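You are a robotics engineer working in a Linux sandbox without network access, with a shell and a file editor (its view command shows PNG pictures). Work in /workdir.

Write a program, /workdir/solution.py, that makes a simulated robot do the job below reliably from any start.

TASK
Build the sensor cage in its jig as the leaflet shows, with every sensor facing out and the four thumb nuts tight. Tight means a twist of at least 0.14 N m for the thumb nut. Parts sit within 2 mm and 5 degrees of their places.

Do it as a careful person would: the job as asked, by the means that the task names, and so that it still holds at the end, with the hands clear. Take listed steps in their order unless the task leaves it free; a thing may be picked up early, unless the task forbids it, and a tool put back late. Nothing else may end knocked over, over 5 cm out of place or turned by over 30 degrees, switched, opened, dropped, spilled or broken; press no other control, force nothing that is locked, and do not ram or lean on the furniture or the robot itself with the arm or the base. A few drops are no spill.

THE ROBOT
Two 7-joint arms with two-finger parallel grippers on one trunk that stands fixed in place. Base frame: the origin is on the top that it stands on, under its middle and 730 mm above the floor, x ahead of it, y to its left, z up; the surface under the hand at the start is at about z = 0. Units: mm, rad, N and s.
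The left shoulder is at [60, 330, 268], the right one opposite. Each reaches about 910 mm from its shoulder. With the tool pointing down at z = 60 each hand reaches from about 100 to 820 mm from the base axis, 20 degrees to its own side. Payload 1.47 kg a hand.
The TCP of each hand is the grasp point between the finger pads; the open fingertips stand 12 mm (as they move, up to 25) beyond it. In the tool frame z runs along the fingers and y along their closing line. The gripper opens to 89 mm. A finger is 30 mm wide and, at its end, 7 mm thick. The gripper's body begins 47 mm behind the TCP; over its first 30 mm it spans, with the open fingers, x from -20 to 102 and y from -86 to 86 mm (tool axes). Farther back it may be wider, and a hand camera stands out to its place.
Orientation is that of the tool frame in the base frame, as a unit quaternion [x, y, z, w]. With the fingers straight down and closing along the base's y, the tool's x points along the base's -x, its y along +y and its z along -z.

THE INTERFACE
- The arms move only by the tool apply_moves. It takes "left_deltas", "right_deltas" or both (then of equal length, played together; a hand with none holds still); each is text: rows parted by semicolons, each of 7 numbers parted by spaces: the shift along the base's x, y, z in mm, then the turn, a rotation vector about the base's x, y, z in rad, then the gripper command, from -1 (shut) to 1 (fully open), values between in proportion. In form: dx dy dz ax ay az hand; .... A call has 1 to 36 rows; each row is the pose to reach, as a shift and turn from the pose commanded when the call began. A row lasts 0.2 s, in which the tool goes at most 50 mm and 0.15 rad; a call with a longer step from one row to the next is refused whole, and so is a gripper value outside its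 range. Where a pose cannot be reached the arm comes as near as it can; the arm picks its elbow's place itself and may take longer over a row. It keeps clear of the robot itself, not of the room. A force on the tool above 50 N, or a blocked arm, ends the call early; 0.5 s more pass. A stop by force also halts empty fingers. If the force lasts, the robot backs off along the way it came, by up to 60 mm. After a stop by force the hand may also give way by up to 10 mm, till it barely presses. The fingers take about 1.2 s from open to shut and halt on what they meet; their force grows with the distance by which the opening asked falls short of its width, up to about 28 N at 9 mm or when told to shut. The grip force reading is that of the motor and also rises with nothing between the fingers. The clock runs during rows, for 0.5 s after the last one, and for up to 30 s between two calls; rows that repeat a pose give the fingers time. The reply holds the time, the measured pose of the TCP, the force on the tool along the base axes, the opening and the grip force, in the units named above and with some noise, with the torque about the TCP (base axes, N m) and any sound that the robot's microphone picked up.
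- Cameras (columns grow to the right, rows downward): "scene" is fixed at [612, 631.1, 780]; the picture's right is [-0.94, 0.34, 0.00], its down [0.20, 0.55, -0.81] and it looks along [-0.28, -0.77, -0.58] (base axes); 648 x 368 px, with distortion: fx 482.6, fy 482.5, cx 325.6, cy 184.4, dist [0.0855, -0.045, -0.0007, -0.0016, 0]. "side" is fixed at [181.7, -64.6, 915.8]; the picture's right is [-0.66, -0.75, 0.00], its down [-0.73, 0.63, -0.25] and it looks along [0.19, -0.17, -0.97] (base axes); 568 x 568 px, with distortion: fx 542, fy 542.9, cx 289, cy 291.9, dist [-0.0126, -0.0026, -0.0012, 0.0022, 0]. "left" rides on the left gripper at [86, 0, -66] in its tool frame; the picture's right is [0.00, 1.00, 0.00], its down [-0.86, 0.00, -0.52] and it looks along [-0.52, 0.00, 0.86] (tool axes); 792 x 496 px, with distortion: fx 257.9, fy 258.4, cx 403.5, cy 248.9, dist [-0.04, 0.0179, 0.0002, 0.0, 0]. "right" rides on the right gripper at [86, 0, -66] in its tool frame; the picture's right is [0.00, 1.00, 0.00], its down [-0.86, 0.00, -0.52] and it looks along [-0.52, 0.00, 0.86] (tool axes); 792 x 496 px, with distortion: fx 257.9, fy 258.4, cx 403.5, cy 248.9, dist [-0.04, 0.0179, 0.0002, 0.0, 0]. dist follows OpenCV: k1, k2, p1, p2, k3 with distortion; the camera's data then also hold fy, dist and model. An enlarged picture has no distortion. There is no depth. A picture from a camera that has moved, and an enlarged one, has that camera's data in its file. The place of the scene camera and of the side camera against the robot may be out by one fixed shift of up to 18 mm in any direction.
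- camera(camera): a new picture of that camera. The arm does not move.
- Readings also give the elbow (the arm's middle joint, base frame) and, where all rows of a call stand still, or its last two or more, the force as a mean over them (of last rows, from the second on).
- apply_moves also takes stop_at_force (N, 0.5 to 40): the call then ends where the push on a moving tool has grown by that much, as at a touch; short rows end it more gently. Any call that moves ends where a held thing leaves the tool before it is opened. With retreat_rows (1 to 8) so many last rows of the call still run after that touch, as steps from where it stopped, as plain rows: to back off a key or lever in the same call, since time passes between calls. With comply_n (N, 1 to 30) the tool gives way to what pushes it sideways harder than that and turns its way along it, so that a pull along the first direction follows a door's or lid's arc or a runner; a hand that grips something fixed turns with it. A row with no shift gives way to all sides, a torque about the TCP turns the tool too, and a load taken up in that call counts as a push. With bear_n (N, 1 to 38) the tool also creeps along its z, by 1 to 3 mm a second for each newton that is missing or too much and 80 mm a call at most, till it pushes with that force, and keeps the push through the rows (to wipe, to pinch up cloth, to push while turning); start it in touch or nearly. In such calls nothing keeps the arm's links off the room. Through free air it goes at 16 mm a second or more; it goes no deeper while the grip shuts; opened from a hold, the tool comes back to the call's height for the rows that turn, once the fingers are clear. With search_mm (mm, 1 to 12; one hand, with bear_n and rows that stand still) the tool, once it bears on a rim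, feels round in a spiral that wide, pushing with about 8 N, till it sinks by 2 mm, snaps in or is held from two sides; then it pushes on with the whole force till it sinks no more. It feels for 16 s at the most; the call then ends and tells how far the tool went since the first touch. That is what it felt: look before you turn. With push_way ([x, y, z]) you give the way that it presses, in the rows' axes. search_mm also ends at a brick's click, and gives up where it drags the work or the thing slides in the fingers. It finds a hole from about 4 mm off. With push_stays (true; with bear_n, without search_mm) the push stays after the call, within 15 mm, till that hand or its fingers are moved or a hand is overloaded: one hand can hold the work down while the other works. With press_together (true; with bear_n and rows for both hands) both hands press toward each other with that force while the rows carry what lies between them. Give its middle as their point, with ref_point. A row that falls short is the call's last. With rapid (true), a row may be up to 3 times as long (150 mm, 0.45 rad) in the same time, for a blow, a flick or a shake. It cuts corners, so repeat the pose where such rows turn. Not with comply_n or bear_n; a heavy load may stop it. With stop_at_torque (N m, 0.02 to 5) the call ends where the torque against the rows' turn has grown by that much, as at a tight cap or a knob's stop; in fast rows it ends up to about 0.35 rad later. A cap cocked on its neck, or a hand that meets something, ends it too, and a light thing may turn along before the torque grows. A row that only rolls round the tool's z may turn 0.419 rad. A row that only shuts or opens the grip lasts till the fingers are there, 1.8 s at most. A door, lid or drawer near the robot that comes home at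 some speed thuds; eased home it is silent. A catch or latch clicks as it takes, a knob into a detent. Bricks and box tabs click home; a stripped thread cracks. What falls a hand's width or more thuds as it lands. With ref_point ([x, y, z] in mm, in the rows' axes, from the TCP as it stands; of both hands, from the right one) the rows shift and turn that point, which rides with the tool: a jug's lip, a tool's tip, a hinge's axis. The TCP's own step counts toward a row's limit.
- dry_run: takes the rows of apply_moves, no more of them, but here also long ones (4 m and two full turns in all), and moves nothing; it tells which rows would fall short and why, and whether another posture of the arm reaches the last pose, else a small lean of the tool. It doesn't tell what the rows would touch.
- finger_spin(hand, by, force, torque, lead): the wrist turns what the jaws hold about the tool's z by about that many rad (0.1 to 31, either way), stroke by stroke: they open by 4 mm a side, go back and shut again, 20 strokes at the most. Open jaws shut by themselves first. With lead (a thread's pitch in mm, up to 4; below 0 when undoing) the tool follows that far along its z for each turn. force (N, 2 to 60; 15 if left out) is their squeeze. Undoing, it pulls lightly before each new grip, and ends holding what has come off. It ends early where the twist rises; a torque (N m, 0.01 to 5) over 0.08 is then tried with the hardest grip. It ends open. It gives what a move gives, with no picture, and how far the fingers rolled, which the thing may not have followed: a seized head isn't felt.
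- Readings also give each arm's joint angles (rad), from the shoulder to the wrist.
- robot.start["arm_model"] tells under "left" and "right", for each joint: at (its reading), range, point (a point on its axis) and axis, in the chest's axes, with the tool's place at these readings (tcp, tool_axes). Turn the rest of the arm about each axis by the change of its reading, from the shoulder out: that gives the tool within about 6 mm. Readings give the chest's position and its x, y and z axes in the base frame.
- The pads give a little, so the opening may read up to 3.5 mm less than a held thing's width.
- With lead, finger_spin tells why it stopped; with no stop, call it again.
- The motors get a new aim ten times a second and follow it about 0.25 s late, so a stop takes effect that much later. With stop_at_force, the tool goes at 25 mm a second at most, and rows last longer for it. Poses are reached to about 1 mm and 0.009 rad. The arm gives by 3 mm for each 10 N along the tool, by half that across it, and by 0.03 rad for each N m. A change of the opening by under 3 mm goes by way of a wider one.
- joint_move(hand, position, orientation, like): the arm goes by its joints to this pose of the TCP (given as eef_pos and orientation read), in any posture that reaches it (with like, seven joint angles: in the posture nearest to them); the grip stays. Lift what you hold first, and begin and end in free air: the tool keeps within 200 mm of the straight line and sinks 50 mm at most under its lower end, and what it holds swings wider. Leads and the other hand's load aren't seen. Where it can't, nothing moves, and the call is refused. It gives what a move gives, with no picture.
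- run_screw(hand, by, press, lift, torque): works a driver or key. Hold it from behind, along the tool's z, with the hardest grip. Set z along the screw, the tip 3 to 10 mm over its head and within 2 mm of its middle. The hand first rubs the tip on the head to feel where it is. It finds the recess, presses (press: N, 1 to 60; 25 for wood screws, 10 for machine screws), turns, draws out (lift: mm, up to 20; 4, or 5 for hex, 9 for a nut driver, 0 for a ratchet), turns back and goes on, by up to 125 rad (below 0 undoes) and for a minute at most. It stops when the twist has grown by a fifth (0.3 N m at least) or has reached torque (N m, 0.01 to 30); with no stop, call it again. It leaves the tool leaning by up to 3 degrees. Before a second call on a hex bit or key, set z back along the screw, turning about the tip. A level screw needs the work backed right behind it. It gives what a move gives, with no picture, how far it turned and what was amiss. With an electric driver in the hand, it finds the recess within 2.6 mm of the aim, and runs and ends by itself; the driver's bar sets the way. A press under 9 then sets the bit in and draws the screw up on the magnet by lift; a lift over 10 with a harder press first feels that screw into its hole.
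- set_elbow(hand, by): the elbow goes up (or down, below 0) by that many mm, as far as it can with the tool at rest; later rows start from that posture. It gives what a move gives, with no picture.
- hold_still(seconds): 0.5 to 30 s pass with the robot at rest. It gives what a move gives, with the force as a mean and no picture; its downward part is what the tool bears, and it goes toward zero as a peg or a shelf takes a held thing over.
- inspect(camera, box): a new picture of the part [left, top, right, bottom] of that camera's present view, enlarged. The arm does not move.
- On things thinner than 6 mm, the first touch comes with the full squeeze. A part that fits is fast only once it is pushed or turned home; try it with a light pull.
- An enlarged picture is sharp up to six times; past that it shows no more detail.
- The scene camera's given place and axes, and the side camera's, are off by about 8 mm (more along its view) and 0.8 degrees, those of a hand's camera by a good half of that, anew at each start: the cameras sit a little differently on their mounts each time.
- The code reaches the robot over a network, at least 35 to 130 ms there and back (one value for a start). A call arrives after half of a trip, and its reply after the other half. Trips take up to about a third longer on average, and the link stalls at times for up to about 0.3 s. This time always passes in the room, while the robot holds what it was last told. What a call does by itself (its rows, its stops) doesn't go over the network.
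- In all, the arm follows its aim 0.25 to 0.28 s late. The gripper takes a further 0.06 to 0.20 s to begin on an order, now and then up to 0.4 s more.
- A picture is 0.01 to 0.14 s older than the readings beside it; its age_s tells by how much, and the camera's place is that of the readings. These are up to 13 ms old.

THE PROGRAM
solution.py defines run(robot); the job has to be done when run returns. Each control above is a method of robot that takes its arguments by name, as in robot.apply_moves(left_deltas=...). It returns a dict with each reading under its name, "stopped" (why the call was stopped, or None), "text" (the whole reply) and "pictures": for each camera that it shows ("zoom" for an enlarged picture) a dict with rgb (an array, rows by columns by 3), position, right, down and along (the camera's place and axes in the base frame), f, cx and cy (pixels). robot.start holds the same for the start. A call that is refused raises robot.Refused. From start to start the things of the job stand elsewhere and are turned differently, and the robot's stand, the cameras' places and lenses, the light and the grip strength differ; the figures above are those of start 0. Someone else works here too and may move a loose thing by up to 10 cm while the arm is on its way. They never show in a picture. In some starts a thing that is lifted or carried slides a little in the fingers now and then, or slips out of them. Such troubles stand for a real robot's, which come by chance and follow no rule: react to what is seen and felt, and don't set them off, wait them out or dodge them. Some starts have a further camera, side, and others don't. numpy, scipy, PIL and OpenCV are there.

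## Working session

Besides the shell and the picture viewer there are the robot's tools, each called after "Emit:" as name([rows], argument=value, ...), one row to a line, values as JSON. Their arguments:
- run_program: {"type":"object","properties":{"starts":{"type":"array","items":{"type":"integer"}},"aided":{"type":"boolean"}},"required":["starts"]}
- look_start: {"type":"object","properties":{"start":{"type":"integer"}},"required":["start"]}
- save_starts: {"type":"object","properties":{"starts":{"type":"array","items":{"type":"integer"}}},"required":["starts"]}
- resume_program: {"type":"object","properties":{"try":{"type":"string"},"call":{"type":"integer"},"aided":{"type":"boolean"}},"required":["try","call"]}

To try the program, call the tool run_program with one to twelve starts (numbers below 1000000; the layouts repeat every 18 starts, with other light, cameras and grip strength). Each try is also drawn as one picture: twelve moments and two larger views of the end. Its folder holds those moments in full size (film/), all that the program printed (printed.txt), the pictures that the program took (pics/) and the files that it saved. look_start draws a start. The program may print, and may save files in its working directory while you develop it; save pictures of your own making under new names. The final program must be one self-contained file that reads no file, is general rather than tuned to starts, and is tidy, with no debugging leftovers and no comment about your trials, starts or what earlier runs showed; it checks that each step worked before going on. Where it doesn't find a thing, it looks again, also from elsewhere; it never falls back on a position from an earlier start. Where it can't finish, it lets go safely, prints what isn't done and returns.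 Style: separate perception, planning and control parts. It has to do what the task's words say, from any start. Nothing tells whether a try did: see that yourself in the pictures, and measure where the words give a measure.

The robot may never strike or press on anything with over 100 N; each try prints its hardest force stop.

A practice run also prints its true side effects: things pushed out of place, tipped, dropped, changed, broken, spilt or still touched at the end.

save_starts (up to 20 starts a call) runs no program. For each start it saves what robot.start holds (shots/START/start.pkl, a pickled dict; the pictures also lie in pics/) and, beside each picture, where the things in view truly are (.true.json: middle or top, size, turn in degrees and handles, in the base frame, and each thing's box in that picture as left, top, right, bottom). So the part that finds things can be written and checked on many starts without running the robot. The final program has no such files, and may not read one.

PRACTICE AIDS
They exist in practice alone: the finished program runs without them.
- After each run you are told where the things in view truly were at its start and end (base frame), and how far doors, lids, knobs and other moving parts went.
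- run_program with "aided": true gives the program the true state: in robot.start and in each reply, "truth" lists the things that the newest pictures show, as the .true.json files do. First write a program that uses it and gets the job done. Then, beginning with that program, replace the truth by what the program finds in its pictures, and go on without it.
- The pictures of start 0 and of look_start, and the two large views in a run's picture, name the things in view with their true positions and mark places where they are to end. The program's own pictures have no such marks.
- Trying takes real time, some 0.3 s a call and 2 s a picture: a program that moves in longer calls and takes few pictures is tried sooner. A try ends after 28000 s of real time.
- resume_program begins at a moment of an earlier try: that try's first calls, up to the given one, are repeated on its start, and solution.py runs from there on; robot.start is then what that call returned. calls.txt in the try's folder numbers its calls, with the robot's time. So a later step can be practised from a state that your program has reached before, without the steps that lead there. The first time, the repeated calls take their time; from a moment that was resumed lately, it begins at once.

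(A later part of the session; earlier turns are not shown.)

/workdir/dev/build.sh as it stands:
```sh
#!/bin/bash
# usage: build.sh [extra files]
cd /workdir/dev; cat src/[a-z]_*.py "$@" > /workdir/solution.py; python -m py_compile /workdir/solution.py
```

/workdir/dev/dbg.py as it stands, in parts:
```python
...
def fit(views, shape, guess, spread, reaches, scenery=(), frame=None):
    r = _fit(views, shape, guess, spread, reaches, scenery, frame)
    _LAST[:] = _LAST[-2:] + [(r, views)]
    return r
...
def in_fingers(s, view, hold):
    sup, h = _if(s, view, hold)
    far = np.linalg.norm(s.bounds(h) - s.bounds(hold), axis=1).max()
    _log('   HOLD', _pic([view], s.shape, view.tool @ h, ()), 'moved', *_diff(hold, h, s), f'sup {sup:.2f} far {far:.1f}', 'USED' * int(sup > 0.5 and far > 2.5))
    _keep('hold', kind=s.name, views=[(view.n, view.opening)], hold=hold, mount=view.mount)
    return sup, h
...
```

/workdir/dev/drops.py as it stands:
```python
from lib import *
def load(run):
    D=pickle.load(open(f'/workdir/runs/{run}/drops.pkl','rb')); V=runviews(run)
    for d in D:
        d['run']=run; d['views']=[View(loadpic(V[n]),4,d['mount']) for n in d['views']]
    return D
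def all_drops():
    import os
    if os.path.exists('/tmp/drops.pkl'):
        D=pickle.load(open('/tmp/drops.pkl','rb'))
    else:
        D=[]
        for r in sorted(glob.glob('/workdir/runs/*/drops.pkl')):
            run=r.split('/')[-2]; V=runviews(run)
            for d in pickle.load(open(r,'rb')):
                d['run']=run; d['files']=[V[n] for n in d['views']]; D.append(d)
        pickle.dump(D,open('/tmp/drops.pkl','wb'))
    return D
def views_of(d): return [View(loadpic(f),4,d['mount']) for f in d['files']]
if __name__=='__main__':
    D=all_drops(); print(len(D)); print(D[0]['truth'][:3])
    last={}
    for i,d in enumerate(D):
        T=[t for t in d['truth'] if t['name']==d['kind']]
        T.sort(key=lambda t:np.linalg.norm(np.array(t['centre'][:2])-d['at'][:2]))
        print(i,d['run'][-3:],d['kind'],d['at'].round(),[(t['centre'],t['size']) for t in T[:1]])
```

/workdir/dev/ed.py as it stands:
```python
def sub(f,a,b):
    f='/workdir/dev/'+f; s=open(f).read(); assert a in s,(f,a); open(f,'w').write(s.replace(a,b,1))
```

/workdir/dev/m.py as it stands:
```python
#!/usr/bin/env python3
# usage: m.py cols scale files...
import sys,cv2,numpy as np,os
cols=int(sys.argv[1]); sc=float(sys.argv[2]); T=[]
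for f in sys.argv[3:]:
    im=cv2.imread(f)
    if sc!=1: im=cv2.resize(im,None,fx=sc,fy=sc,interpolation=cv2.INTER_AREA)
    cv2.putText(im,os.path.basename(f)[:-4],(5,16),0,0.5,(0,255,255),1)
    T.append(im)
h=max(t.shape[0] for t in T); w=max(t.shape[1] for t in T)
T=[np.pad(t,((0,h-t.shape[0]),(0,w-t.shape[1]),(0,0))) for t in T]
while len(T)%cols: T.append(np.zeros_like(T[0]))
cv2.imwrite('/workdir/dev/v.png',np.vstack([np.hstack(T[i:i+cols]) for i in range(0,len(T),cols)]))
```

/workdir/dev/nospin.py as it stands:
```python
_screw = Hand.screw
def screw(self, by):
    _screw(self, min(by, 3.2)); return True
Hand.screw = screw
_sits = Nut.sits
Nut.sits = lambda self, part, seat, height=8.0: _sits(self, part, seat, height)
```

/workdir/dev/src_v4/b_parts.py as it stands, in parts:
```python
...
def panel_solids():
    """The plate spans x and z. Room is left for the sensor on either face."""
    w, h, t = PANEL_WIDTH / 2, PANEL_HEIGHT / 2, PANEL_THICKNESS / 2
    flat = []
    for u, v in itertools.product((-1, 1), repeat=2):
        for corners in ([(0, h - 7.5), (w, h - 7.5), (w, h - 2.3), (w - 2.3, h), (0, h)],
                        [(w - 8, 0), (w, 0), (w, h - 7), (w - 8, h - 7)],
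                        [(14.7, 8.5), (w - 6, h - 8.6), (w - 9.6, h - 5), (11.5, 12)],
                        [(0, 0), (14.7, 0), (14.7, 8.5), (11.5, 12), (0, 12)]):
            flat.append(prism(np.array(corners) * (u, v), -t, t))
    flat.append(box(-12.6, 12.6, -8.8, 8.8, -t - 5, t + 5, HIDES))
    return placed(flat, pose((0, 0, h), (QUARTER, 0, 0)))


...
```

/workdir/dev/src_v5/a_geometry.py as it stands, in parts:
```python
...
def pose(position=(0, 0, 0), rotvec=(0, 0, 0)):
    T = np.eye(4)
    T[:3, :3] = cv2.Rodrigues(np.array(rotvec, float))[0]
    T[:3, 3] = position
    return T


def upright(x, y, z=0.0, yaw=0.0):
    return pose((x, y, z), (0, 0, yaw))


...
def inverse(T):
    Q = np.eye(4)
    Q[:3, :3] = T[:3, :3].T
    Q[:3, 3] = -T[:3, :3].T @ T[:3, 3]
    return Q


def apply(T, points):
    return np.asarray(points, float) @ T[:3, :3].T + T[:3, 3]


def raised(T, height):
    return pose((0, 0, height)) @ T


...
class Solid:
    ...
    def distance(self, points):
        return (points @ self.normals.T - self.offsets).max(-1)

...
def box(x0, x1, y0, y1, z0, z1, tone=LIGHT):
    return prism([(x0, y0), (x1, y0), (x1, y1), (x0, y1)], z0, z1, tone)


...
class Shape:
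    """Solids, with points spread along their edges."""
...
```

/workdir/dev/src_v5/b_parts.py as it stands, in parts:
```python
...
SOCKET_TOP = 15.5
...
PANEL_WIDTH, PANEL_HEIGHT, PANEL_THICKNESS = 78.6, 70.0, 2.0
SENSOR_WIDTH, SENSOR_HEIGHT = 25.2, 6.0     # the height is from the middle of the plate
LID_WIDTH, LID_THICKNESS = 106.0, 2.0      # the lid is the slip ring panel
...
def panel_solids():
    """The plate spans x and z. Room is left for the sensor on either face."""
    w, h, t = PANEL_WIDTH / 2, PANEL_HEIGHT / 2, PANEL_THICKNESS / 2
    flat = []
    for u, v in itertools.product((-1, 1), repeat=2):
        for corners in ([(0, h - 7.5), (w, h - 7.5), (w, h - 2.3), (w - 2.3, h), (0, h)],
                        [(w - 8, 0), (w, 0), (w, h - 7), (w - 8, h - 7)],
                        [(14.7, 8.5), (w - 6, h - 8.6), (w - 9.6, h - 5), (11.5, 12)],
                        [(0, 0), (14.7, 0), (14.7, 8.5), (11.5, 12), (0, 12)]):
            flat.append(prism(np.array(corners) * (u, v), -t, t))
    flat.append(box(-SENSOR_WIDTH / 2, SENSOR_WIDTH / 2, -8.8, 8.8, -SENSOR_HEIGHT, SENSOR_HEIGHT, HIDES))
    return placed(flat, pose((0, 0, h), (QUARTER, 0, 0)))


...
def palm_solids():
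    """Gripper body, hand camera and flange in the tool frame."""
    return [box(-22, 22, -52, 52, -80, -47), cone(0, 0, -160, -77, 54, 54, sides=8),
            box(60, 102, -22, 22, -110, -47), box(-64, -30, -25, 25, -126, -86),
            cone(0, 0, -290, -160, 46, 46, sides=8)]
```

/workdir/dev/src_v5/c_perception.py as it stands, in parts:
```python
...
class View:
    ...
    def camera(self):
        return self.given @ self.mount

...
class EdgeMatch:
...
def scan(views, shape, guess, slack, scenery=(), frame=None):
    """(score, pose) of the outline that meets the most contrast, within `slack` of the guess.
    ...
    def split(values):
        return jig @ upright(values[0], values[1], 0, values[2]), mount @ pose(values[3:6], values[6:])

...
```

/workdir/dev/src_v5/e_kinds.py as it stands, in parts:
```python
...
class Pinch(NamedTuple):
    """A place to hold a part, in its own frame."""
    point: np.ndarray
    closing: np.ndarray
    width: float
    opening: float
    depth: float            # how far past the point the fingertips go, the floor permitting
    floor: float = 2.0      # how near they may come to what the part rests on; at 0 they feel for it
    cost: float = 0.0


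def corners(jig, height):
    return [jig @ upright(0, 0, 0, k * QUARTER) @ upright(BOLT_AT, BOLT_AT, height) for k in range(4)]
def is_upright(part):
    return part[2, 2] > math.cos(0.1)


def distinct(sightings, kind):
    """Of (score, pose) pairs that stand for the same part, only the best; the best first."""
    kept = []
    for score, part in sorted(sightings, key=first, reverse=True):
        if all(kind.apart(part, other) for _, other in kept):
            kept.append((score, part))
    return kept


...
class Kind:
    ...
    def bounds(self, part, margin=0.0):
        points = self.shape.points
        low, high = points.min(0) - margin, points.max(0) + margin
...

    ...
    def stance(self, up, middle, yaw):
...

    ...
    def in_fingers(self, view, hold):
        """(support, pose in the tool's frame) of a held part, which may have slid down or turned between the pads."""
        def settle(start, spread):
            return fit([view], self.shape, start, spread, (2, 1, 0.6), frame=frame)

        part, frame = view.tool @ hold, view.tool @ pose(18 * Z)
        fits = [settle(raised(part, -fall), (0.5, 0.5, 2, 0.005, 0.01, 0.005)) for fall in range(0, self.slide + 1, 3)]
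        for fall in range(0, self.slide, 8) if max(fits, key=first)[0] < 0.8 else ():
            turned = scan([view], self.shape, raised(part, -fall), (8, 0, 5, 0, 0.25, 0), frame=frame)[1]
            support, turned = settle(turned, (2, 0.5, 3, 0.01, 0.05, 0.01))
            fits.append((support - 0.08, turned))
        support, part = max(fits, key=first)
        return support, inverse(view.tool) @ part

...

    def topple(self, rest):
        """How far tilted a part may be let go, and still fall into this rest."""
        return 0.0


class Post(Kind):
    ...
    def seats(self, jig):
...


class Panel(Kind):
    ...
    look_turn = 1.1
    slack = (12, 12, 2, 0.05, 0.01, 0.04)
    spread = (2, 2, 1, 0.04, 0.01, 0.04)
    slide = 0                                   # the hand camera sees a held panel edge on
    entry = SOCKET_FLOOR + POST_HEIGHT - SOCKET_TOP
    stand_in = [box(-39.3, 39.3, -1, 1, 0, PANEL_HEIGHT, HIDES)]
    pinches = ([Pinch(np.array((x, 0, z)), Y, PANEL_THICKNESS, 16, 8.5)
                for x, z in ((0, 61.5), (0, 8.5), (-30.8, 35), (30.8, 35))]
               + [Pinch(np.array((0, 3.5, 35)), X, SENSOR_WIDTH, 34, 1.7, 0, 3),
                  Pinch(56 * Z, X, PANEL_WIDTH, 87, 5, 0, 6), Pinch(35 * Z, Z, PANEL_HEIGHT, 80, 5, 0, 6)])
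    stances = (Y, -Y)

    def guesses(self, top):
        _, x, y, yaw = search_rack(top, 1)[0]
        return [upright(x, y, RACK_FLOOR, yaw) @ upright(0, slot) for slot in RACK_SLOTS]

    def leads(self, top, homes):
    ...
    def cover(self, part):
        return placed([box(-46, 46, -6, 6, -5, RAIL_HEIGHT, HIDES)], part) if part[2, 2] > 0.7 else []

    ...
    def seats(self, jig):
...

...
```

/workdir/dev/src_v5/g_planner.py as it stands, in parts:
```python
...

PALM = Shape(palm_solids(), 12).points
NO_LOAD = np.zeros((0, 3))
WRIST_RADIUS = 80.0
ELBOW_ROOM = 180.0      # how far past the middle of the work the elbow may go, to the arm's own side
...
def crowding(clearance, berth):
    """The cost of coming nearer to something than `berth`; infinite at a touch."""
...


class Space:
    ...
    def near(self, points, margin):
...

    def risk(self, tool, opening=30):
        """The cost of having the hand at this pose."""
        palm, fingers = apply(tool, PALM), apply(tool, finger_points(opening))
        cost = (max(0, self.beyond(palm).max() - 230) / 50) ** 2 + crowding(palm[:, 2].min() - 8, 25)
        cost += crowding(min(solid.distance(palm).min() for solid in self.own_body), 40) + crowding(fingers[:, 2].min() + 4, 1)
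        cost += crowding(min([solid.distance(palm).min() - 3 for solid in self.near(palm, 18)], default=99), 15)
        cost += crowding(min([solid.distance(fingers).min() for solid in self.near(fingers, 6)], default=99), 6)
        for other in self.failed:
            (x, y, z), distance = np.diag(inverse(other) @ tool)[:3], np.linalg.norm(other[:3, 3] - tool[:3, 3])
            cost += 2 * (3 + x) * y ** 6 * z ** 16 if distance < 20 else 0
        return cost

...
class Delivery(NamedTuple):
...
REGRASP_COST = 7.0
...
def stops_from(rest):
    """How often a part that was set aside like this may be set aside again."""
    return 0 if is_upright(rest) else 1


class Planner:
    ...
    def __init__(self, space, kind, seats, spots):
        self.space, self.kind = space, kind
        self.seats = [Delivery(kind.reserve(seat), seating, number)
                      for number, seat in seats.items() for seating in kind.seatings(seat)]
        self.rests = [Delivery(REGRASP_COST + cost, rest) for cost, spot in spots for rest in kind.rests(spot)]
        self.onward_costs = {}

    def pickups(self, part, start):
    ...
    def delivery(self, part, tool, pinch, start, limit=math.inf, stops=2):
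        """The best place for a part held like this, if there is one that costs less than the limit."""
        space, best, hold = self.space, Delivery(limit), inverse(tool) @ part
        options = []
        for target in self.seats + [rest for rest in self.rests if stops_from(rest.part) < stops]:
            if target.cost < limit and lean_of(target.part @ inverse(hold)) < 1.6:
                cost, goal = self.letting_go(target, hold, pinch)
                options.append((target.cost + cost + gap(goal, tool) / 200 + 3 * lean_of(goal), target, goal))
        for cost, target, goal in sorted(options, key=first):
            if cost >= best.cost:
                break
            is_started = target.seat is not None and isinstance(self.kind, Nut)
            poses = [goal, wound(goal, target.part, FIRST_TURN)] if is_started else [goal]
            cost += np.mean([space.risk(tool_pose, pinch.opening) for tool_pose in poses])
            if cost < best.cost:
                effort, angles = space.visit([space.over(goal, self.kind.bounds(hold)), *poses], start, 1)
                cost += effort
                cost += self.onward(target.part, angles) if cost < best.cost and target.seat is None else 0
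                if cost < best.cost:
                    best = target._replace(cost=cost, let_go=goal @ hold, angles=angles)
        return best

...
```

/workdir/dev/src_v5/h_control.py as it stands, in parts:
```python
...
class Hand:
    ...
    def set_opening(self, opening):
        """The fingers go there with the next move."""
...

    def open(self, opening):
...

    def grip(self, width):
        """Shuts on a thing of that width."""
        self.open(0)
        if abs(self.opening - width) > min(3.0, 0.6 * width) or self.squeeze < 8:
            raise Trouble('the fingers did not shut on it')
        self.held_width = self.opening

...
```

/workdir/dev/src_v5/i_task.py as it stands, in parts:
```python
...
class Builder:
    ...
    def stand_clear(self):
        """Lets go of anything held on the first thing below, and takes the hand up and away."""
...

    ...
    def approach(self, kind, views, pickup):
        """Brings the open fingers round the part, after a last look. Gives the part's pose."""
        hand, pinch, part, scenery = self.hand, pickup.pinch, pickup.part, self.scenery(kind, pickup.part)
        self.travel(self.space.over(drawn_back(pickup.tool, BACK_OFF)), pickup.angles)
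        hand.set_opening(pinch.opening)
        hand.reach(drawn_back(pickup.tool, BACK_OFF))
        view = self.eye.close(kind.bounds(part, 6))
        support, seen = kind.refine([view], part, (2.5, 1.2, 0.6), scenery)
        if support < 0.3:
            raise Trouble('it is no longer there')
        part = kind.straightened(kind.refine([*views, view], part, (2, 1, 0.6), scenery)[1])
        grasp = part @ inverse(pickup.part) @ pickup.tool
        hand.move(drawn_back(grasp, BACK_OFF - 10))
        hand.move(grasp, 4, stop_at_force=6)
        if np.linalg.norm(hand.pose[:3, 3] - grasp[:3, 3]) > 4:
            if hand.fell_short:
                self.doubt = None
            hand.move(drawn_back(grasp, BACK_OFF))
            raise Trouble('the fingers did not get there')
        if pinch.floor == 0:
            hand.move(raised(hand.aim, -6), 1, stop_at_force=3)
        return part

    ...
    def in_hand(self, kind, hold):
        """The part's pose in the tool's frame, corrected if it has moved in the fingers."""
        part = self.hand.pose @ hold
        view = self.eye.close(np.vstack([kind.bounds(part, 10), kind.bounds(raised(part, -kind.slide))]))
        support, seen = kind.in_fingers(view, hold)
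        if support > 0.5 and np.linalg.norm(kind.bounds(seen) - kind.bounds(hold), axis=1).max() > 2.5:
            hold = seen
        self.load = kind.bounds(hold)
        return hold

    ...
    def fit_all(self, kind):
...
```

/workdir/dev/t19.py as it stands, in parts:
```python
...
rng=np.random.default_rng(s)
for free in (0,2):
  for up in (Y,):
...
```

```bash
cd /workdir/dev; export OMP_NUM_THREADS=1; cat > /tmp/e6.py <<'E'
from ed import sub
sub('src/e_kinds.py', '''        fits = [settle(raised(part, -fall), (0.5, 0.5, 2, 0.005, 0.01, 0.005)) for fall in range(0, self.slide + 1, 3)]
        for fall in range(0, self.slide, 8) if max(fits, key=first)[0] < 0.8 else ():
            turned = scan([view], self.shape, raised(part, -fall), (8, 0, 5, 0, 0.25, 0), frame=frame)[1]
            support, turned = settle(turned, (2, 0.5, 3, 0.01, 0.05, 0.01))
            fits.append((support - 0.08, turned))
''', '''        fits = [settle(raised(part, -fall), (0.5, 0.5, 2, 0.005, 0.01, 0.005), 0.05 if fall else 0.0)
                for fall in range(0, self.slide + 1, 3)]
        for fall in range(0, self.slide, 8) if max(fits, key=first)[0] < 0.75 else ():
            turned = scan([view], self.shape, raised(part, -fall), (8, 0, 5, 0, 0.25, 0), frame=frame)[1]
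            fits.append(settle(turned, (2, 0.5, 3, 0.01, 0.05, 0.01), 0.1))
''')
sub('src/e_kinds.py', '''        def settle(start, spread):
            return fit([view], self.shape, start, spread, (2, 1, 0.6), frame=frame)
''', '''        def settle(start, spread, doubt):
            support, found = fit([view], self.shape, start, spread, (2, 1, 0.6), frame=frame)
            return support - doubt, found
''')
sub('src/i_task.py', 'if support > 0.5 and np.linalg.norm(kind.bounds(seen)', 'if support > 0.45 and np.linalg.norm(kind.bounds(seen)')
sub('dbg.py', 'sup > 0.5 and', 'sup > 0.45 and')
# palm against tips
sub('src/g_planner.py', '''PALM = Shape(palm_solids(), 12).points
''', '''PALM_SOLIDS = palm_solids()
PALM = Shape(PALM_SOLIDS, 12).points
''')
sub('src/g_planner.py', '''        cost += crowding(min([solid.distance(palm).min() - 3 for solid in self.near(palm, 18)], default=99), 15)
''', '''        near = self.near(palm, 18)
        if near:
            tips = apply(inverse(tool), np.vstack([solid.upper for solid in near]))
            gaps = [solid.distance(palm).min() for solid in near] + [solid.distance(tips).min() for solid in PALM_SOLIDS]
            cost += crowding(min(gaps) - 3, 15)
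''')
sub('src/i_task.py', '''        if np.linalg.norm(hand.pose[:3, 3] - grasp[:3, 3]) > 4:
            if hand.fell_short''', '''        if np.linalg.norm(hand.pose[:3, 3] - grasp[:3, 3]) > (6 if hand.stopped else 4):
            if hand.fell_short''')
# leaning rests
sub('src/e_kinds.py', '''    cost: float = 0.0

''', '''    cost: float = 0.0
    firm: bool = True       # whether it holds the part well enough to put it in its seat

''')
sub('src/e_kinds.py', 'X, SENSOR_WIDTH, 34, 1.7, 0, 3)', 'X, 27.3, 36, 1.7, 0, 3, firm=False)')
sub('src/b_parts.py', 'SENSOR_WIDTH, SENSOR_HEIGHT = 25.2, 6.0     # the height is from the middle of the plate', 'SENSOR_HEIGHT = 6.0     # from the middle of the panel\'s plate')
sub('src/b_parts.py', 'box(-SENSOR_WIDTH / 2, SENSOR_WIDTH / 2, -8.8', 'box(-12.6, 12.6, -8.8')
sub('src/h_control.py', 'min(3.0, 0.6 * width)', 'min(3.5, 0.6 * width)')
sub('src/e_kinds.py', '''    def topple(self, rest):
        """How far''', '''    def props(self, seat):
        """Poses in which the part can be stood up next to a free seat."""
        return []

    def topple(self, rest):
        """How far''')
sub('src/e_kinds.py', '''    def topple(self, rest):
        return 0.9
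''', '''    def props(self, seat):
        """It leans on the two posts from outside, with its foot on the bench."""
        prop = seat @ pose((0, 32, -SOCKET_TOP), (0.3, 0, 0))
        return [prop, self.turned(prop, math.pi * Z)]

    def topple(self, rest):
        return 0.0 if stands(rest) else 0.9
''')
sub('src/e_kinds.py', '''def distinct(sightings''', '''def stands(part):
    return part[2, 2] > 0.7


def distinct(sightings''')
sub('src/e_kinds.py', 'if part[2, 2] > 0.7 else []', 'if stands(part) else []')
sub('src/g_planner.py', 'return 0 if is_upright(rest) else 1', 'return 0 if stands(rest) else 1')
sub('src/g_planner.py', '''        self.onward_costs = {}
''', '''        self.rests += [Delivery(REGRASP_COST, prop) for seat in seats.values() for prop in kind.props(seat)]
        self.onward_costs = {}
''')
sub('src/g_planner.py', '''        for target in self.seats + [rest''', '''        for target in (self.seats if pinch.firm else []) + [rest''')
E
PYTHONPATH=. python /tmp/e6.py; ./build.sh; sed -i 's/for free in (0,2)/for free in (0,1,2,3)/' t19.py;  (for s in 4 13; do timeout 280 python t19.py $s; done > /tmp/a.txt 2>&1 &  for s in 11 8; do timeout 280 python t19.py $s; done > /tmp/b.txt 2>&1; wait); cat /tmp/a.txt /tmp/b.txt
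```

```text
4 0 1.0 ['25.7 w27.3 lean 0.55->0.72 seat None off -0', '6.2 w2.0 lean 0.30->0.00 seat 0 off 0'] 12s
4 1 1.0 ['29.6 w27.3 lean 1.05->0.22 seat None off -0', '3.0 w2.0 lean 0.30->0.00 seat 1 off 0'] 13s
4 2 1.0 ['27.1 w27.3 lean 0.80->0.47 seat None off -0', '5.7 w2.0 lean 0.30->0.00 seat 2 off 0'] 13s
4 3 1.0 ['21.0 w27.3 lean 0.80->0.47 seat None off -0', '2.7 w2.0 lean 0.30->0.00 seat 3 off 0'] 10s
13 0 1.0 ['26.1 w27.3 lean 0.30->0.97 seat None off -0', '7.7 w2.0 lean 0.42->0.30 seat 0 off 0'] 12s
13 1 1.0 ['51.1 w27.3 lean 0.00->0.00 seat None off 0', '50.7 w27.3 lean 0.00->0.00 seat None off -0', '50.7 w27.3 lean 0.00->0.00 seat None off -0', '50.7 w27.3 lean 0.00->0.00 seat None off -0'] 48s
13 2 1.0 ['35.3 w27.3 lean 0.55->0.72 seat None off -0', '7.8 w2.0 lean 0.42->0.30 seat 2 off 0'] 11s
13 3 1.0 ['39.0 w27.3 lean 0.00->0.00 seat None off -0', '28.0 w27.3 lean 0.80->0.47 seat None off -0', '9.6 w2.0 lean 0.62->0.55 seat 3 off 0'] 27s
11 0 1.0 ['25.4 w27.3 lean 0.30->0.97 seat None off -0', '6.9 w2.0 lean 0.30->0.00 seat 0 off 0'] 18s
11 1 1.0 ['51.1 w27.3 lean 0.00->0.00 seat None off -0', '50.7 w27.3 lean 0.00->0.00 seat None off -0', '50.7 w27.3 lean 0.00->0.00 seat None off -0', '50.7 w27.3 lean 0.00->0.00 seat None off -0'] 53s
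11 2 1.0 ['27.3 w27.3 lean 0.80->0.47 seat None off -0', '6.9 w2.0 lean 0.30->0.00 seat 2 off 0'] 13s
11 3 1.0 ['23.3 w27.3 lean 0.80->0.47 seat None off -0', '4.9 w2.0 lean 0.30->0.00 seat 3 off 0'] 14s
8 0 1.0 ['23.7 w27.3 lean 0.30->0.97 seat None off -0', '5.4 w2.0 lean 0.30->0.00 seat 0 off 0'] 11s
8 1 1.0 ['51.0 w27.3 lean 0.00->0.00 seat None off -0', '50.6 w27.3 lean 0.00->0.00 seat None off -0', '50.6 w27.3 lean 0.00->0.00 seat None off -0', '50.6 w27.3 lean 0.00->0.00 seat None off -0'] 49s
8 2 1.0 ['32.1 w27.3 lean 0.55->0.72 seat None off -0', '5.4 w2.0 lean 0.30->0.00 seat 2 off 0'] 10s
8 3 1.0 ['30.8 w27.3 lean 0.55->0.72 seat None off -0', '2.7 w2.0 lean 0.30->0.00 seat 3 off 0'] 13s
```

```bash
cd /workdir/dev; grep -ln "pickle.load\|resume" x*.py jm*.py base*.py hunt.py drops.py nospin.py 2>/dev/null; ls ../runs | head -40 | tr '\n' ' '; W=150 ./lg 025_start26 278 287; sed -n '280,290p' ../runs/025_start26/calls.txt | cut -c1-120; ls -la ../runs/025_start26/cal.pkl
```

```text
hunt.py
drops.py
002_start4 003_start4 004_start4 005_start4 006_start4 007_start11 008_start0 008_start1 008_start10 008_start2 008_start22 008_start23 008_start24 008_start25 008_start26 008_start27 008_start29 008_start3 009_start13 010_start13 010_start4 011_start4 012_start13 013_start100 013_start101 013_start102 013_start103 013_start104 013_start105 013_start106 013_start107 013_start108 013_start109 013_start110 013_start111 014_start106 015_start13 016_start12 016_start13 016_start4 278 591s apply pick>rise [279.2 -475.2 166.3] F [0.5 0.8 -0.1] T [0. 0. 0.02] w 24.5 28.2 el -226 
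 HOLD 38 moved [-0.15 -0.08 -0.29] [0.06 0.28 -0.16] sup 0.65 far 0.6 
 DELIVER 24.11 seat None [479.99 -427.17 1.] z [0. 1. 0.] tool [479.99 -392.51 27.4] yaw -90.0 up [-0. -0.] [-0.42 -0.07 0.27 2.31 0.02 0.9 1.4] off [
280 594s joint deliver>deliver>travel [480.2 -392.4 165.] F [-0.6 -0.7 0.2] T [-0.02 0. 0.] w 24.5 27.6 el -328 [-0.39 -0.07 0.24 2.31 0.02 0.9 1.4] 
281 599s apply deliver>deliver>set_down sf4 [479.6 -392.2 52.] F [0.3 0. -0.8] T [-0.01 -0.01 0.] w 24.5 28.4 el -356 
282 603s apply deliver>deliver>set_down sf4 [479.4 -392.1 28.2] F [0.3 -0.3 0.1] T [0.02 0.03 0.01] w 24.5 27.7 el -361 stopped in row 19 F
283 605s apply release [479.4 -392.1 28.2] F [-0.02 0.1 -0.1] T [-0.01 0. 0.] w 33.8 0.0 el -361 
284 606s apply release [479.9 -391.8 79.3] F [0. -0.4 -0.2] T [0.03 0. 0.02] w 33.8 0.0 el -349 
=== STEP sensor panel fitted [3, 1]
285 607s apply examine>travel>rise [479.2 -389. 166.6] F [-0.9 0.1 0.4] T [-0.01 0. 0.01] w 33.8 0.1 el -327 
286 609s joint examine>travel [480.5 -392.4 165.3] F [-0.1 -0.6 -0.2] T [0. 0.02 0.01] w 33.8 0.1 el -332 [-0.11 -0.07 -0.04 2.31 0. 0.9 0.32] 
280 593.7 s joint_move
281 599.0 s apply_moves
282 603.3 s apply_moves
283 604.6 s apply_moves
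284 605.8 s apply_moves
285 607.4 s apply_moves
286 609.4 s joint_move
287 609.4 s inspect
288 612.7 s joint_move
289 612.7 s inspect
290 636.3 s joint_move
-rw-r--r-- 1 agent agent 440 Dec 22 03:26 ../runs/025_start26/cal.pkl
```

```bash
cd /workdir/dev; head -30 hunt.py | cut -c1-220; sed -n 1,12p ../runs/025_start26/calls.txt | cut -c1-100; grep -n "^2[0-9][0-9] " ../runs/025_start26/log.txt | sed -n '84,86p' | cut -c1-80
```

```text
from drops import *
class R: Refused=RuntimeError
def run_hunt(d,verbose=True):
    s=int(d['run'][-3:])%18
    R.start=pickle.load(open(f'/workdir/shots/{s}/start.pkl','rb')); b=Builder(R); b.jig=d['jig']; b.space.middle=b.jig[:3,3]
    V=views_of(d); b.look_round=lambda *a:V; b.hand.move=lambda *a:True
    kind=[k for k in b.kinds if k.name==d['kind']][0]
    h={'corner post':38,'sensor panel':35,'slip ring panel':17,'thumb nut':6}[kind.name]
    b.homes[kind]=[upright(t['centre'][0],t['centre'][1],t['centre'][2]-h,math.radians(t['yaw'])) for t in truth(s) if t['name']==kind.name]
    T=[t for t in d['truth'] if t['name']==d['kind']]
    rec=[]; ref=kind.refine
    def refine(*a):
        r=ref(*a); return r
    mer=kind.merit
    def merit(s,p,t):
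        m=mer(s,p,t); rec.append((m,p)); return m
    kind.merit=merit
    t0=time.time(); b.hunt(kind,d['at'])
    def err(P): return min(np.linalg.norm(kind.middle(P)-t['centre']) for t in T)
    return b,kind,T,rec,err,time.time()-t0
if __name__=='__main__':
  D=all_drops()
  idx=[i for i,d in enumerate(D) if sys.argv[1] in d['kind']] if not sys.argv[1].isdigit() else map(int,sys.argv[1:])
  for i in idx:
    b,kind,T,rec,err,dt=run_hunt(D[i])
    got=[min([np.linalg.norm(kind.middle(P)-t['centre']) for P in b.loose[kind]],default=999) for t in T]
    print(i,'err',np.round(got,1),'tilt',[t['tilt'] for t in T],'|',*[f"{sup:.2f}{'*'*int(err(P)<5)}" for sup,P in rec],f'{dt:.0f}s',flush=True)
1 2.8 s apply_moves
2 5.2 s apply_moves
3 7.5 s joint_move
4 8.9 s joint_move
5 8.9 s camera
6 12.1 s joint_move
7 12.1 s camera
8 15.2 s joint_move
9 15.3 s camera
10 21.2 s joint_move
11 21.2 s camera
12 23.3 s joint_move
385:283 605s apply release  [ 479.4 -392.1   28.2] F [-0.02  0.1  -0.1 ] T [-0.0
386:284 606s apply release  [ 479.9 -391.8   79.3] F [ 0.  -0.4 -0.2] T [0.03 0.
388:285 607s apply examine>travel>rise  [ 479.2 -389.   166.6] F [-0.9  0.1  0.4
```

```bash
cd /workdir/dev; cat > mkres.py <<'E'
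# usage: mkres.py RUN > xr.py : prelude with the state for a resumed try
import pickle,sys,numpy as np
run=sys.argv[1]; J,M=pickle.load(open(f'/workdir/runs/{run}/cal.pkl','rb'))
st=pickle.load(open(f"/workdir/shots/{int(run.split('start')[1])%18}/start.pkl",'rb'))
print('_J=np.array(',J.tolist(),');_M=np.array(',M.tolist(),')')
print('_AM=',{k:{a:np.array(b).tolist() if not isinstance(b,str) else b for a,b in v.items()} if isinstance(v,dict) else v for k,v in st['arm_model'].items()})
print('''
def _resumed(robot):
    s = dict(robot.start); s.setdefault('arm_model', _AM); s['pictures'] = robot._r.camera(camera='right')['pictures']; robot.start = s
    b = Builder(robot); b.jig, b.eye.mount = _J, _M; b.space.middle = _J[:3, 3]; b.hand.elbow_limit = _J[1, 3] - ELBOW_ROOM - 10
    b.hand.set_opening(b.hand.opening)
    return b
''')
E
python mkres.py 025_start26 > xr.py; cat > x9.py <<'E'
def _x(robot):
    b = _resumed(robot); post, panel, lid, nut = b.kinds
    b.fitted[post] = dict(enumerate(post.seats(b.jig))); S = panel.seats(b.jig); b.fitted[panel] = {3: S[3], 1: S[1]}
    b.loose[panel] = [panel.stance(Y, (479, -392, 1), 0), upright(330, -563, 6, math.radians(-83))]
    b.loose[lid] = [upright(167, -468, 0, math.radians(-167))]; b.loose[nut] = [upright(*p) for p in ((474, -303), (214, -350), (227, -208), (472, -258))]
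    b.spots = [(0, (480, -392, 0))]
    b.PATIENCE = 5
    b.fit_all(panel); b.stand_clear()
_run = _x
E
./build.sh dbg.py xr.py x9.py
```

```text
(no output)
```

Emit:
resume_program(try="runs/025_start26", call=284)

```text
start 26: the program ran to its end; ended at 884 s after 119 calls; force stops 0; side effects: none; picture: runs/026_start26/film.png
truly, at the start (base frame, mm): corner post middle [420.0, -146.0, 46.0], turned -97.0 degrees; sensor panel middle [327.0, -563.0, 41.0], turned -83.0 degrees; corner post middle [414.0, -194.0, 46.0], turned -97.0 degrees; sensor panel middle [363.0, -558.0, 41.0], turned -83.0 degrees; corner post middle [471.0, -152.0, 46.0], turned -97.0 degrees; sensor panel middle [398.0, -554.0, 41.0], turned -83.0 degrees; corner post middle [466.0, -200.0, 46.0], turned -97.0 degrees; sensor panel middle [434.0, -549.0, 41.0], turned -83.0 degrees; slip ring panel middle [167.0, -468.0, 17.0], turned -167.0 degrees; thumb nut middle [474.0, -303.0, 6.0], turned 66.0 degrees; thumb nut middle [214.0, -350.0, 6.0], turned -106.0 degrees; thumb nut middle [227.0, -208.0, 6.0], turned 157.0 degrees; thumb nut middle [472.0, -258.0, 6.0], turned -152.0 degrees; panel rack middle [384.0, -555.0, 10.0], turned -83.0 degrees; cage base middle [336.0, -350.0, 52.0], turned -90.0 degrees; tape measure middle [516.0, -635.0, 33.0], turned -170.0 degrees
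truly, at the end (base frame, mm): corner post middle [292.0, -306.0, 48.0], turned -90.0 degrees; sensor panel middle [336.0, -397.0, 50.0], turned 180.0 degrees; corner post middle [292.0, -394.0, 48.0], turned -91.0 degrees; sensor panel middle [337.0, -304.0, 50.0], turned 0.0 degrees; corner post middle [381.0, -394.0, 48.0], turned -89.0 degrees; sensor panel middle [290.0, -350.0, 50.0], turned -90.0 degrees; corner post middle [381.0, -306.0, 48.0], turned -89.0 degrees; sensor panel middle [383.0, -351.0, 50.0], turned 90.0 degrees; slip ring panel middle [167.0, -468.0, 17.0], turned -167.0 degrees; thumb nut middle [474.0, -303.0, 6.0], turned 66.0 degrees; thumb nut middle [214.0, -350.0, 6.0], turned -106.0 degrees; thumb nut middle [227.0, -208.0, 6.0], turned 157.0 degrees; thumb nut middle [472.0, -258.0, 6.0], turned -152.0 degrees; cage base middle [337.0, -350.0, 52.0], turned -90.0 degrees; red blade fuse middle [368.0, 378.0, 19.0], turned 0.0 degrees; round buzzer middle [314.0, 378.0, 19.0], turned -90.0 degrees
A sensor panel slipped out of the fingers.
real 292 s; cpu 135 troubles 1
```

```bash
cd /workdir/dev; W=170 ./lg 026_start26 0 75 | grep -v "SIGHT\|hunt>\|examine>travel"; python m.py 1 0.6 ../runs/026_start26/fit00[4-9].jpg
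```

```text
=== STEP sensor panel fitted [3, 1]
 LOCATE 1 sensor panel [3, 5] [479.51 -390.59 1.59] yaw 0.4 z [0.01 -1. 0.] moved [0.51 1.41 0.59] [-0.18 -1.07 0.44] sup 0.66
 SENSOR 0.483
 PLAN 24.2 5.03 [478.9 -384.01 31.66] yaw -89.2 up [-0.89 -16.94] w 27.3 [0. 3.5 35.] [-0.33 -0.03 0.03 2.25 0.35 1.02 1.06] 8s
6 622s joint pick>approach>travel [477.5 -398.9 169.3] F [-0.3 0.4 0.3] T [0.02 0.02 0.] w 33.6 0.1 el -344 [-0.2 -0.03 -0.1 2.26 0.34 1.01 1.06] 
7 626s apply pick>approach sf8 [476.8 -398.3 78.7] F [-0.8 -0.5 0.3] T [-0.02 0.01 0.01] w 35.4 0.1 el -357 
 FIT [8] moved [0.44 -0.14 0.07] [-0.26 1.03 0.19] sup 0.61
 FIT 2 [3, 5, 8] moved [0.6 0. 0.03] [-0.17 1.75 0.13] sup 0.61
9 627s apply pick>approach [480.2 -394.9 69.3] F [-0.3 -0.3 -0.2] T [-0.01 0.05 0.03] w 35.4 0.0 el -359 
10 630s apply pick>approach sf6 [479.6 -383.5 31.9] F [0. -0.3 -0.6] T [-0.01 0.02 -0.02] w 35.4 0.0 el -362 
11 632s apply pick>approach sf3 [480.4 -382.3 28.1] F [-1. 0. 1.5] T [-0.02 -0.01 0.02] w 35.4 0.1 el -363 stopped in row 7 F
12 634s apply pick [480.6 -382.3 28.5] F [0.19 0.13 1.14] T [0.01 0.02 0.01] w 29.4 27.8 el -363 
13 635s apply pick sf15 [479.8 -382.8 47.4] F [-0.5 -0.1 -1.2] T [-0.01 0. 0.02] w 29.4 28.1 el -360 
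14 637s apply pick [479.8 -382.7 47.3] F [0.04 -0.09 -0.03] T [0. -0.01 0.03] w 29.4 27.5 el -357 
15 638s apply pick>rise [480.5 -383.7 168.4] F [0.5 -0.5 -0.7] T [-0.01 -0.02 0.01] w 27.7 28.2 el -341 
 HOLD 3 moved [-0.03 0.11 0.81] [0.06 0.06 -0.06] sup 0.54 far 0.9 
 DELIVER 19.2 seat None [335.83 -274.17 0.] z [0. -0.3 0.96] tool [335.79 -256.37 33.63] yaw -89.9 up [-0.1 47.25] [1.36 -0.01 -0.58 2.41 -0.63 1.55 2.65] off [0. -0. 0.]
17 641s joint deliver>travel [333.5 -286.4 185.7] F [0.1 -0.4 -0.4] T [-0.03 -0.01 0.02] w 27.7 28.4 el -358 [0.74 -0.25 -0.3 2.42 -0.37 1.45 2.64] 
18 643s joint deliver>travel [335.8 -256. 167.9] F [-0.2 -0.9 -0.1] T [-0.01 0. -0.02] w 27.7 28.0 el -293 [1.33 -0.01 -0.54 2.41 -0.63 1.55 2.65] 
19 648s apply deliver>set_down sf4 [336.6 -256.8 58.6] F [0.5 -0.7 0.8] T [0.01 -0.01 -0.02] w 27.7 27.8 el -203 
20 651s apply deliver>set_down sf4 [334.6 -256.2 44.] F [0.3 0.8 0.9] T [-0.03 0. 0.] w 27.7 28.6 el -192 stopped in row 13 F
21 652s apply release [336. -256.7 44.1] F [-0.06 0.13 0.04] T [0.01 -0.01 0.03] w 36.2 0.1 el -188 
22 654s apply release [334.9 -213.4 71.5] F [-0.1 0.5 -0.5] T [0. -0.01 0.01] w 36.2 0.1 el -193 
=== STEP sensor panel fitted [3, 1]
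 LOCATE 4 sensor panel [26, 28] [335.25 -285.89 38.03] yaw 0.5 z [0.01 -0.33 0.94] moved [-0.6 -1.38 4.59] [2.07 0.21 0.41] sup 0.59
 SENSOR 0.286
 PLAN 5.74 2.45 [335.46 -299.88 78.07] yaw 0.5 up [0.15 -18.9] w 2.0 [0. 0. 61.5] [0.19 -0.63 -0.37 2.76 0.14 1.02 -0.2] 0s
29 669s joint pick>approach>travel [335.4 -316.5 172.] F [0.7 1. 0.5] T [0.03 -0.01 0.01] w 36.2 0.0 el -372 [0.18 -0.63 -0.36 2.76 0.14 1.02 -0.2] 
30 671s apply pick>approach sf8 [335.7 -315.5 126.1] F [0.3 -0.3 -0.3] T [-0.01 0.02 0.01] w 16.1 0.0 el -372 
 FIT [31] moved [-0.03 0.25 0.08] [-0.18 -0.04 0.02] sup 0.95
 FIT 5 [26, 28, 31] moved [-0.06 0.17 0.1] [0.28 0.01 0.05] sup 0.57
32 673s apply pick>approach [334.2 -313.3 116.8] F [0.6 -0.4 0.1] T [-0.02 0. -0.02] w 16.1 0.2 el -370 
33 676s apply pick>approach sf6 [335.6 -299.1 77.1] F [-0.3 0.5 0.1] T [0.01 -0.01 0.] w 16.1 0.1 el -368 
34 678s apply pick [335.6 -299. 77.] F [-0.04 0.49 -0.03] T [-0.01 0.03 -0.06] w 1.8 24.3 el -368 
35 679s apply pick sf15 [335. -299. 97.7] F [0.1 -0.3 0.3] T [0.02 -0.01 0.01] w 1.8 23.9 el -370 
36 681s apply pick [334.9 -299. 97.5] F [-0.02 -0.01 -0.41] T [0.01 0.01 -0.01] w 1.8 24.4 el -370 
37 682s apply pick>rise [333.5 -300.8 201.] F [0.6 0.4 0.8] T [-0.01 -0.02 0.01] w 1.8 24.1 el -374 
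 HOLD 6 moved [-0.02 -0.01 -0.15] [0.03 -0. -0.01] sup 0.76 far 0.2 
 DELIVER 3.27 seat 0 [335.9 -306.17 15.5] z [0. 0. 1.] tool [336.03 -306.17 91.58] yaw 0.1 up [-0.09 -0.] [-0.17 -0.69 0.22 2.68 0.16 1.14 -0.06] off [0. 0. -0.] [0. -0. 
39 684s joint deliver>travel [336.2 -306.3 206.8] F [0. -0.1 0.5] T [0. 0.02 0.01] w 1.8 24.1 el -294 [-0.15 -0.69 0.22 2.69 0.15 1.14 -0.05] 
 HOLD 7 moved [-0.03 -0.1 -0.12] [0.09 -0.03 -0.02] sup 0.78 far 0.2 
41 685s apply deliver>insert>enter [336.1 -306.2 206.9] F [0.09 0.03 -0.13] T [0.01 -0.02 0.02] w 1.8 24.3 el -296 
42 687s apply deliver>insert>enter sf8 [335.9 -305.7 183.6] F [-0.4 0.3 0.1] T [-0.04 -0.01 0.] w 1.8 23.7 el -297 
43 689s apply deliver>insert>enter sf5 [336.4 -305.8 167.] F [-0.5 -1.8 0.] T [0.02 0. 0.] w 1.8 23.9 el -297 
44 690s apply deliver>insert>enter [336.5 -305.8 167.2] F [-0.27 0.07 -0.06] T [0.01 -0.01 -0.01] w 1.8 23.7 el -297 
45 694s apply deliver>insert>enter sf5 [336.8 -306.5 156.8] F [-0.4 -0.4 -0.2] T [0.01 0. 0.03] w 1.8 24.4 el -299 
46 698s apply deliver>insert>push_home sf12 [336.6 -306.2 99.6] F [0.6 0.1 0.1] T [0. -0.02 -0.04] w 1.8 23.5 el -301 
47 701s apply deliver>insert>push_home sf10 [336.7 -306.6 91.2] F [-0.6 0.2 0.9] T [0.02 0.05 0.01] w 1.8 24.1 el -304 stopped in row 13 F
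48 702s apply release [336.7 -306.6 91.2] F [0.21 -0.14 0.04] T [-0.03 0.03 -0.03] w 16.1 0.0 el -304 
49 704s apply release [335. -306.6 140.] F [0.2 0. 0.] T [0. 0. -0.01] w 16.1 0.1 el -300 
=== STEP sensor panel fitted [3, 1]
 LOCATE 8 sensor panel [52, 54] [336.4 -306.84 50.87] yaw 0.4 z [-0. 0.01 1.] moved [0.5 -0.68 0.37] [-0.48 -0. 0.24] sup 0.76
 SENSOR 0.302
=== STEP sensor panel fitted [3, 1, 0]
 LOCATE 9 sensor panel [56, 59] [328.44 -563.53 41.89] yaw -82.3 z [0. 0. 1.] moved [-1.56 -0.53 0.89] [-0.23 0.16 0.7] sup 0.72
 SENSOR -0.272
 PLAN 6.83 1.26 [328.44 -563.53 84.3] yaw 97.7 up [0. 0.] w 2.0 [0. 0. 61.5] [-0.84 -0.3 0.12 2.54 0.05 0.9 -2.46] 0s
60 723s joint pick>approach>travel [328.8 -563.9 165.4] F [1.4 1.1 -0.2] T [-0.02 0.04 0.03] w 16.1 0.1 el -302 [-0.79 -0.3 0.07 2.54 0.03 0.9 -2.44] 
61 725s apply pick>approach sf8 [327.8 -561.1 134.2] F [-0.4 -0.3 0.] T [0.02 0.03 -0.02] w 16.1 0.1 el -312 
 FIT [62] moved [-0. 0.82 -0.21] [-0. 0.06 0.11] sup 1.00
 FIT 10 [56, 59, 62] moved [0.09 0.03 -0.05] [0.03 0.06 -0.01] sup 0.77
63 727s apply pick>approach [329. -560.7 124.9] F [0.1 -0.2 -0.2] T [-0.03 0.01 0.] w 16.1 0.3 el -316 
64 730s apply pick>approach sf6 [329.6 -563.3 85.2] F [-1.1 -0.6 0.2] T [0. 0.01 -0.03] w 16.1 0.1 el -337 
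65 731s apply pick [329.5 -563.2 85.1] F [0.03 0.03 -0.23] T [-0.03 0.04 0.01] w 2.1 23.9 el -337 
66 733s apply pick sf15 [329.7 -563.4 104.8] F [-0.1 -0.4 -0.4] T [0.03 0.01 0.03] w 2.1 23.9 el -329 
67 734s apply pick [329.5 -563.3 104.6] F [-0.09 0.27 -0.07] T [0.01 -0.02 -0.02] w 2.1 24.2 el -329 
68 736s apply pick>rise [329. -564.3 206.6] F [0.1 0.4 -0.8] T [-0.01 0. 0.] w 2.1 24.2 el -286 
 HOLD 11 moved [0.03 0.12 0.13] [-0.04 0.01 0.03] sup 0.98 far 0.2 
 DELIVER 5.58 seat 2 [336.09 -394.17 15.5] z [0. 0. 1.] tool [335.93 -394.17 93.76] yaw -179.9 up [-0. -0.] [-0.67 -0.7 0.39 2.66 0.27 1.16 2.66] off [0. 0. 0.] [-0. -0. 
70 740s joint deliver>travel [345.2 -461.8 215.5] F [-0.2 0.1 0.8] T [-0.01 0.03 0.02] w 0.0 23.1 el -245 [-0.72 -0.56 0.26 2.57 0.16 1.11 0.45] stopped (right hand): the
 TROUBLE deliver>travel it slipped out of the fingers
```

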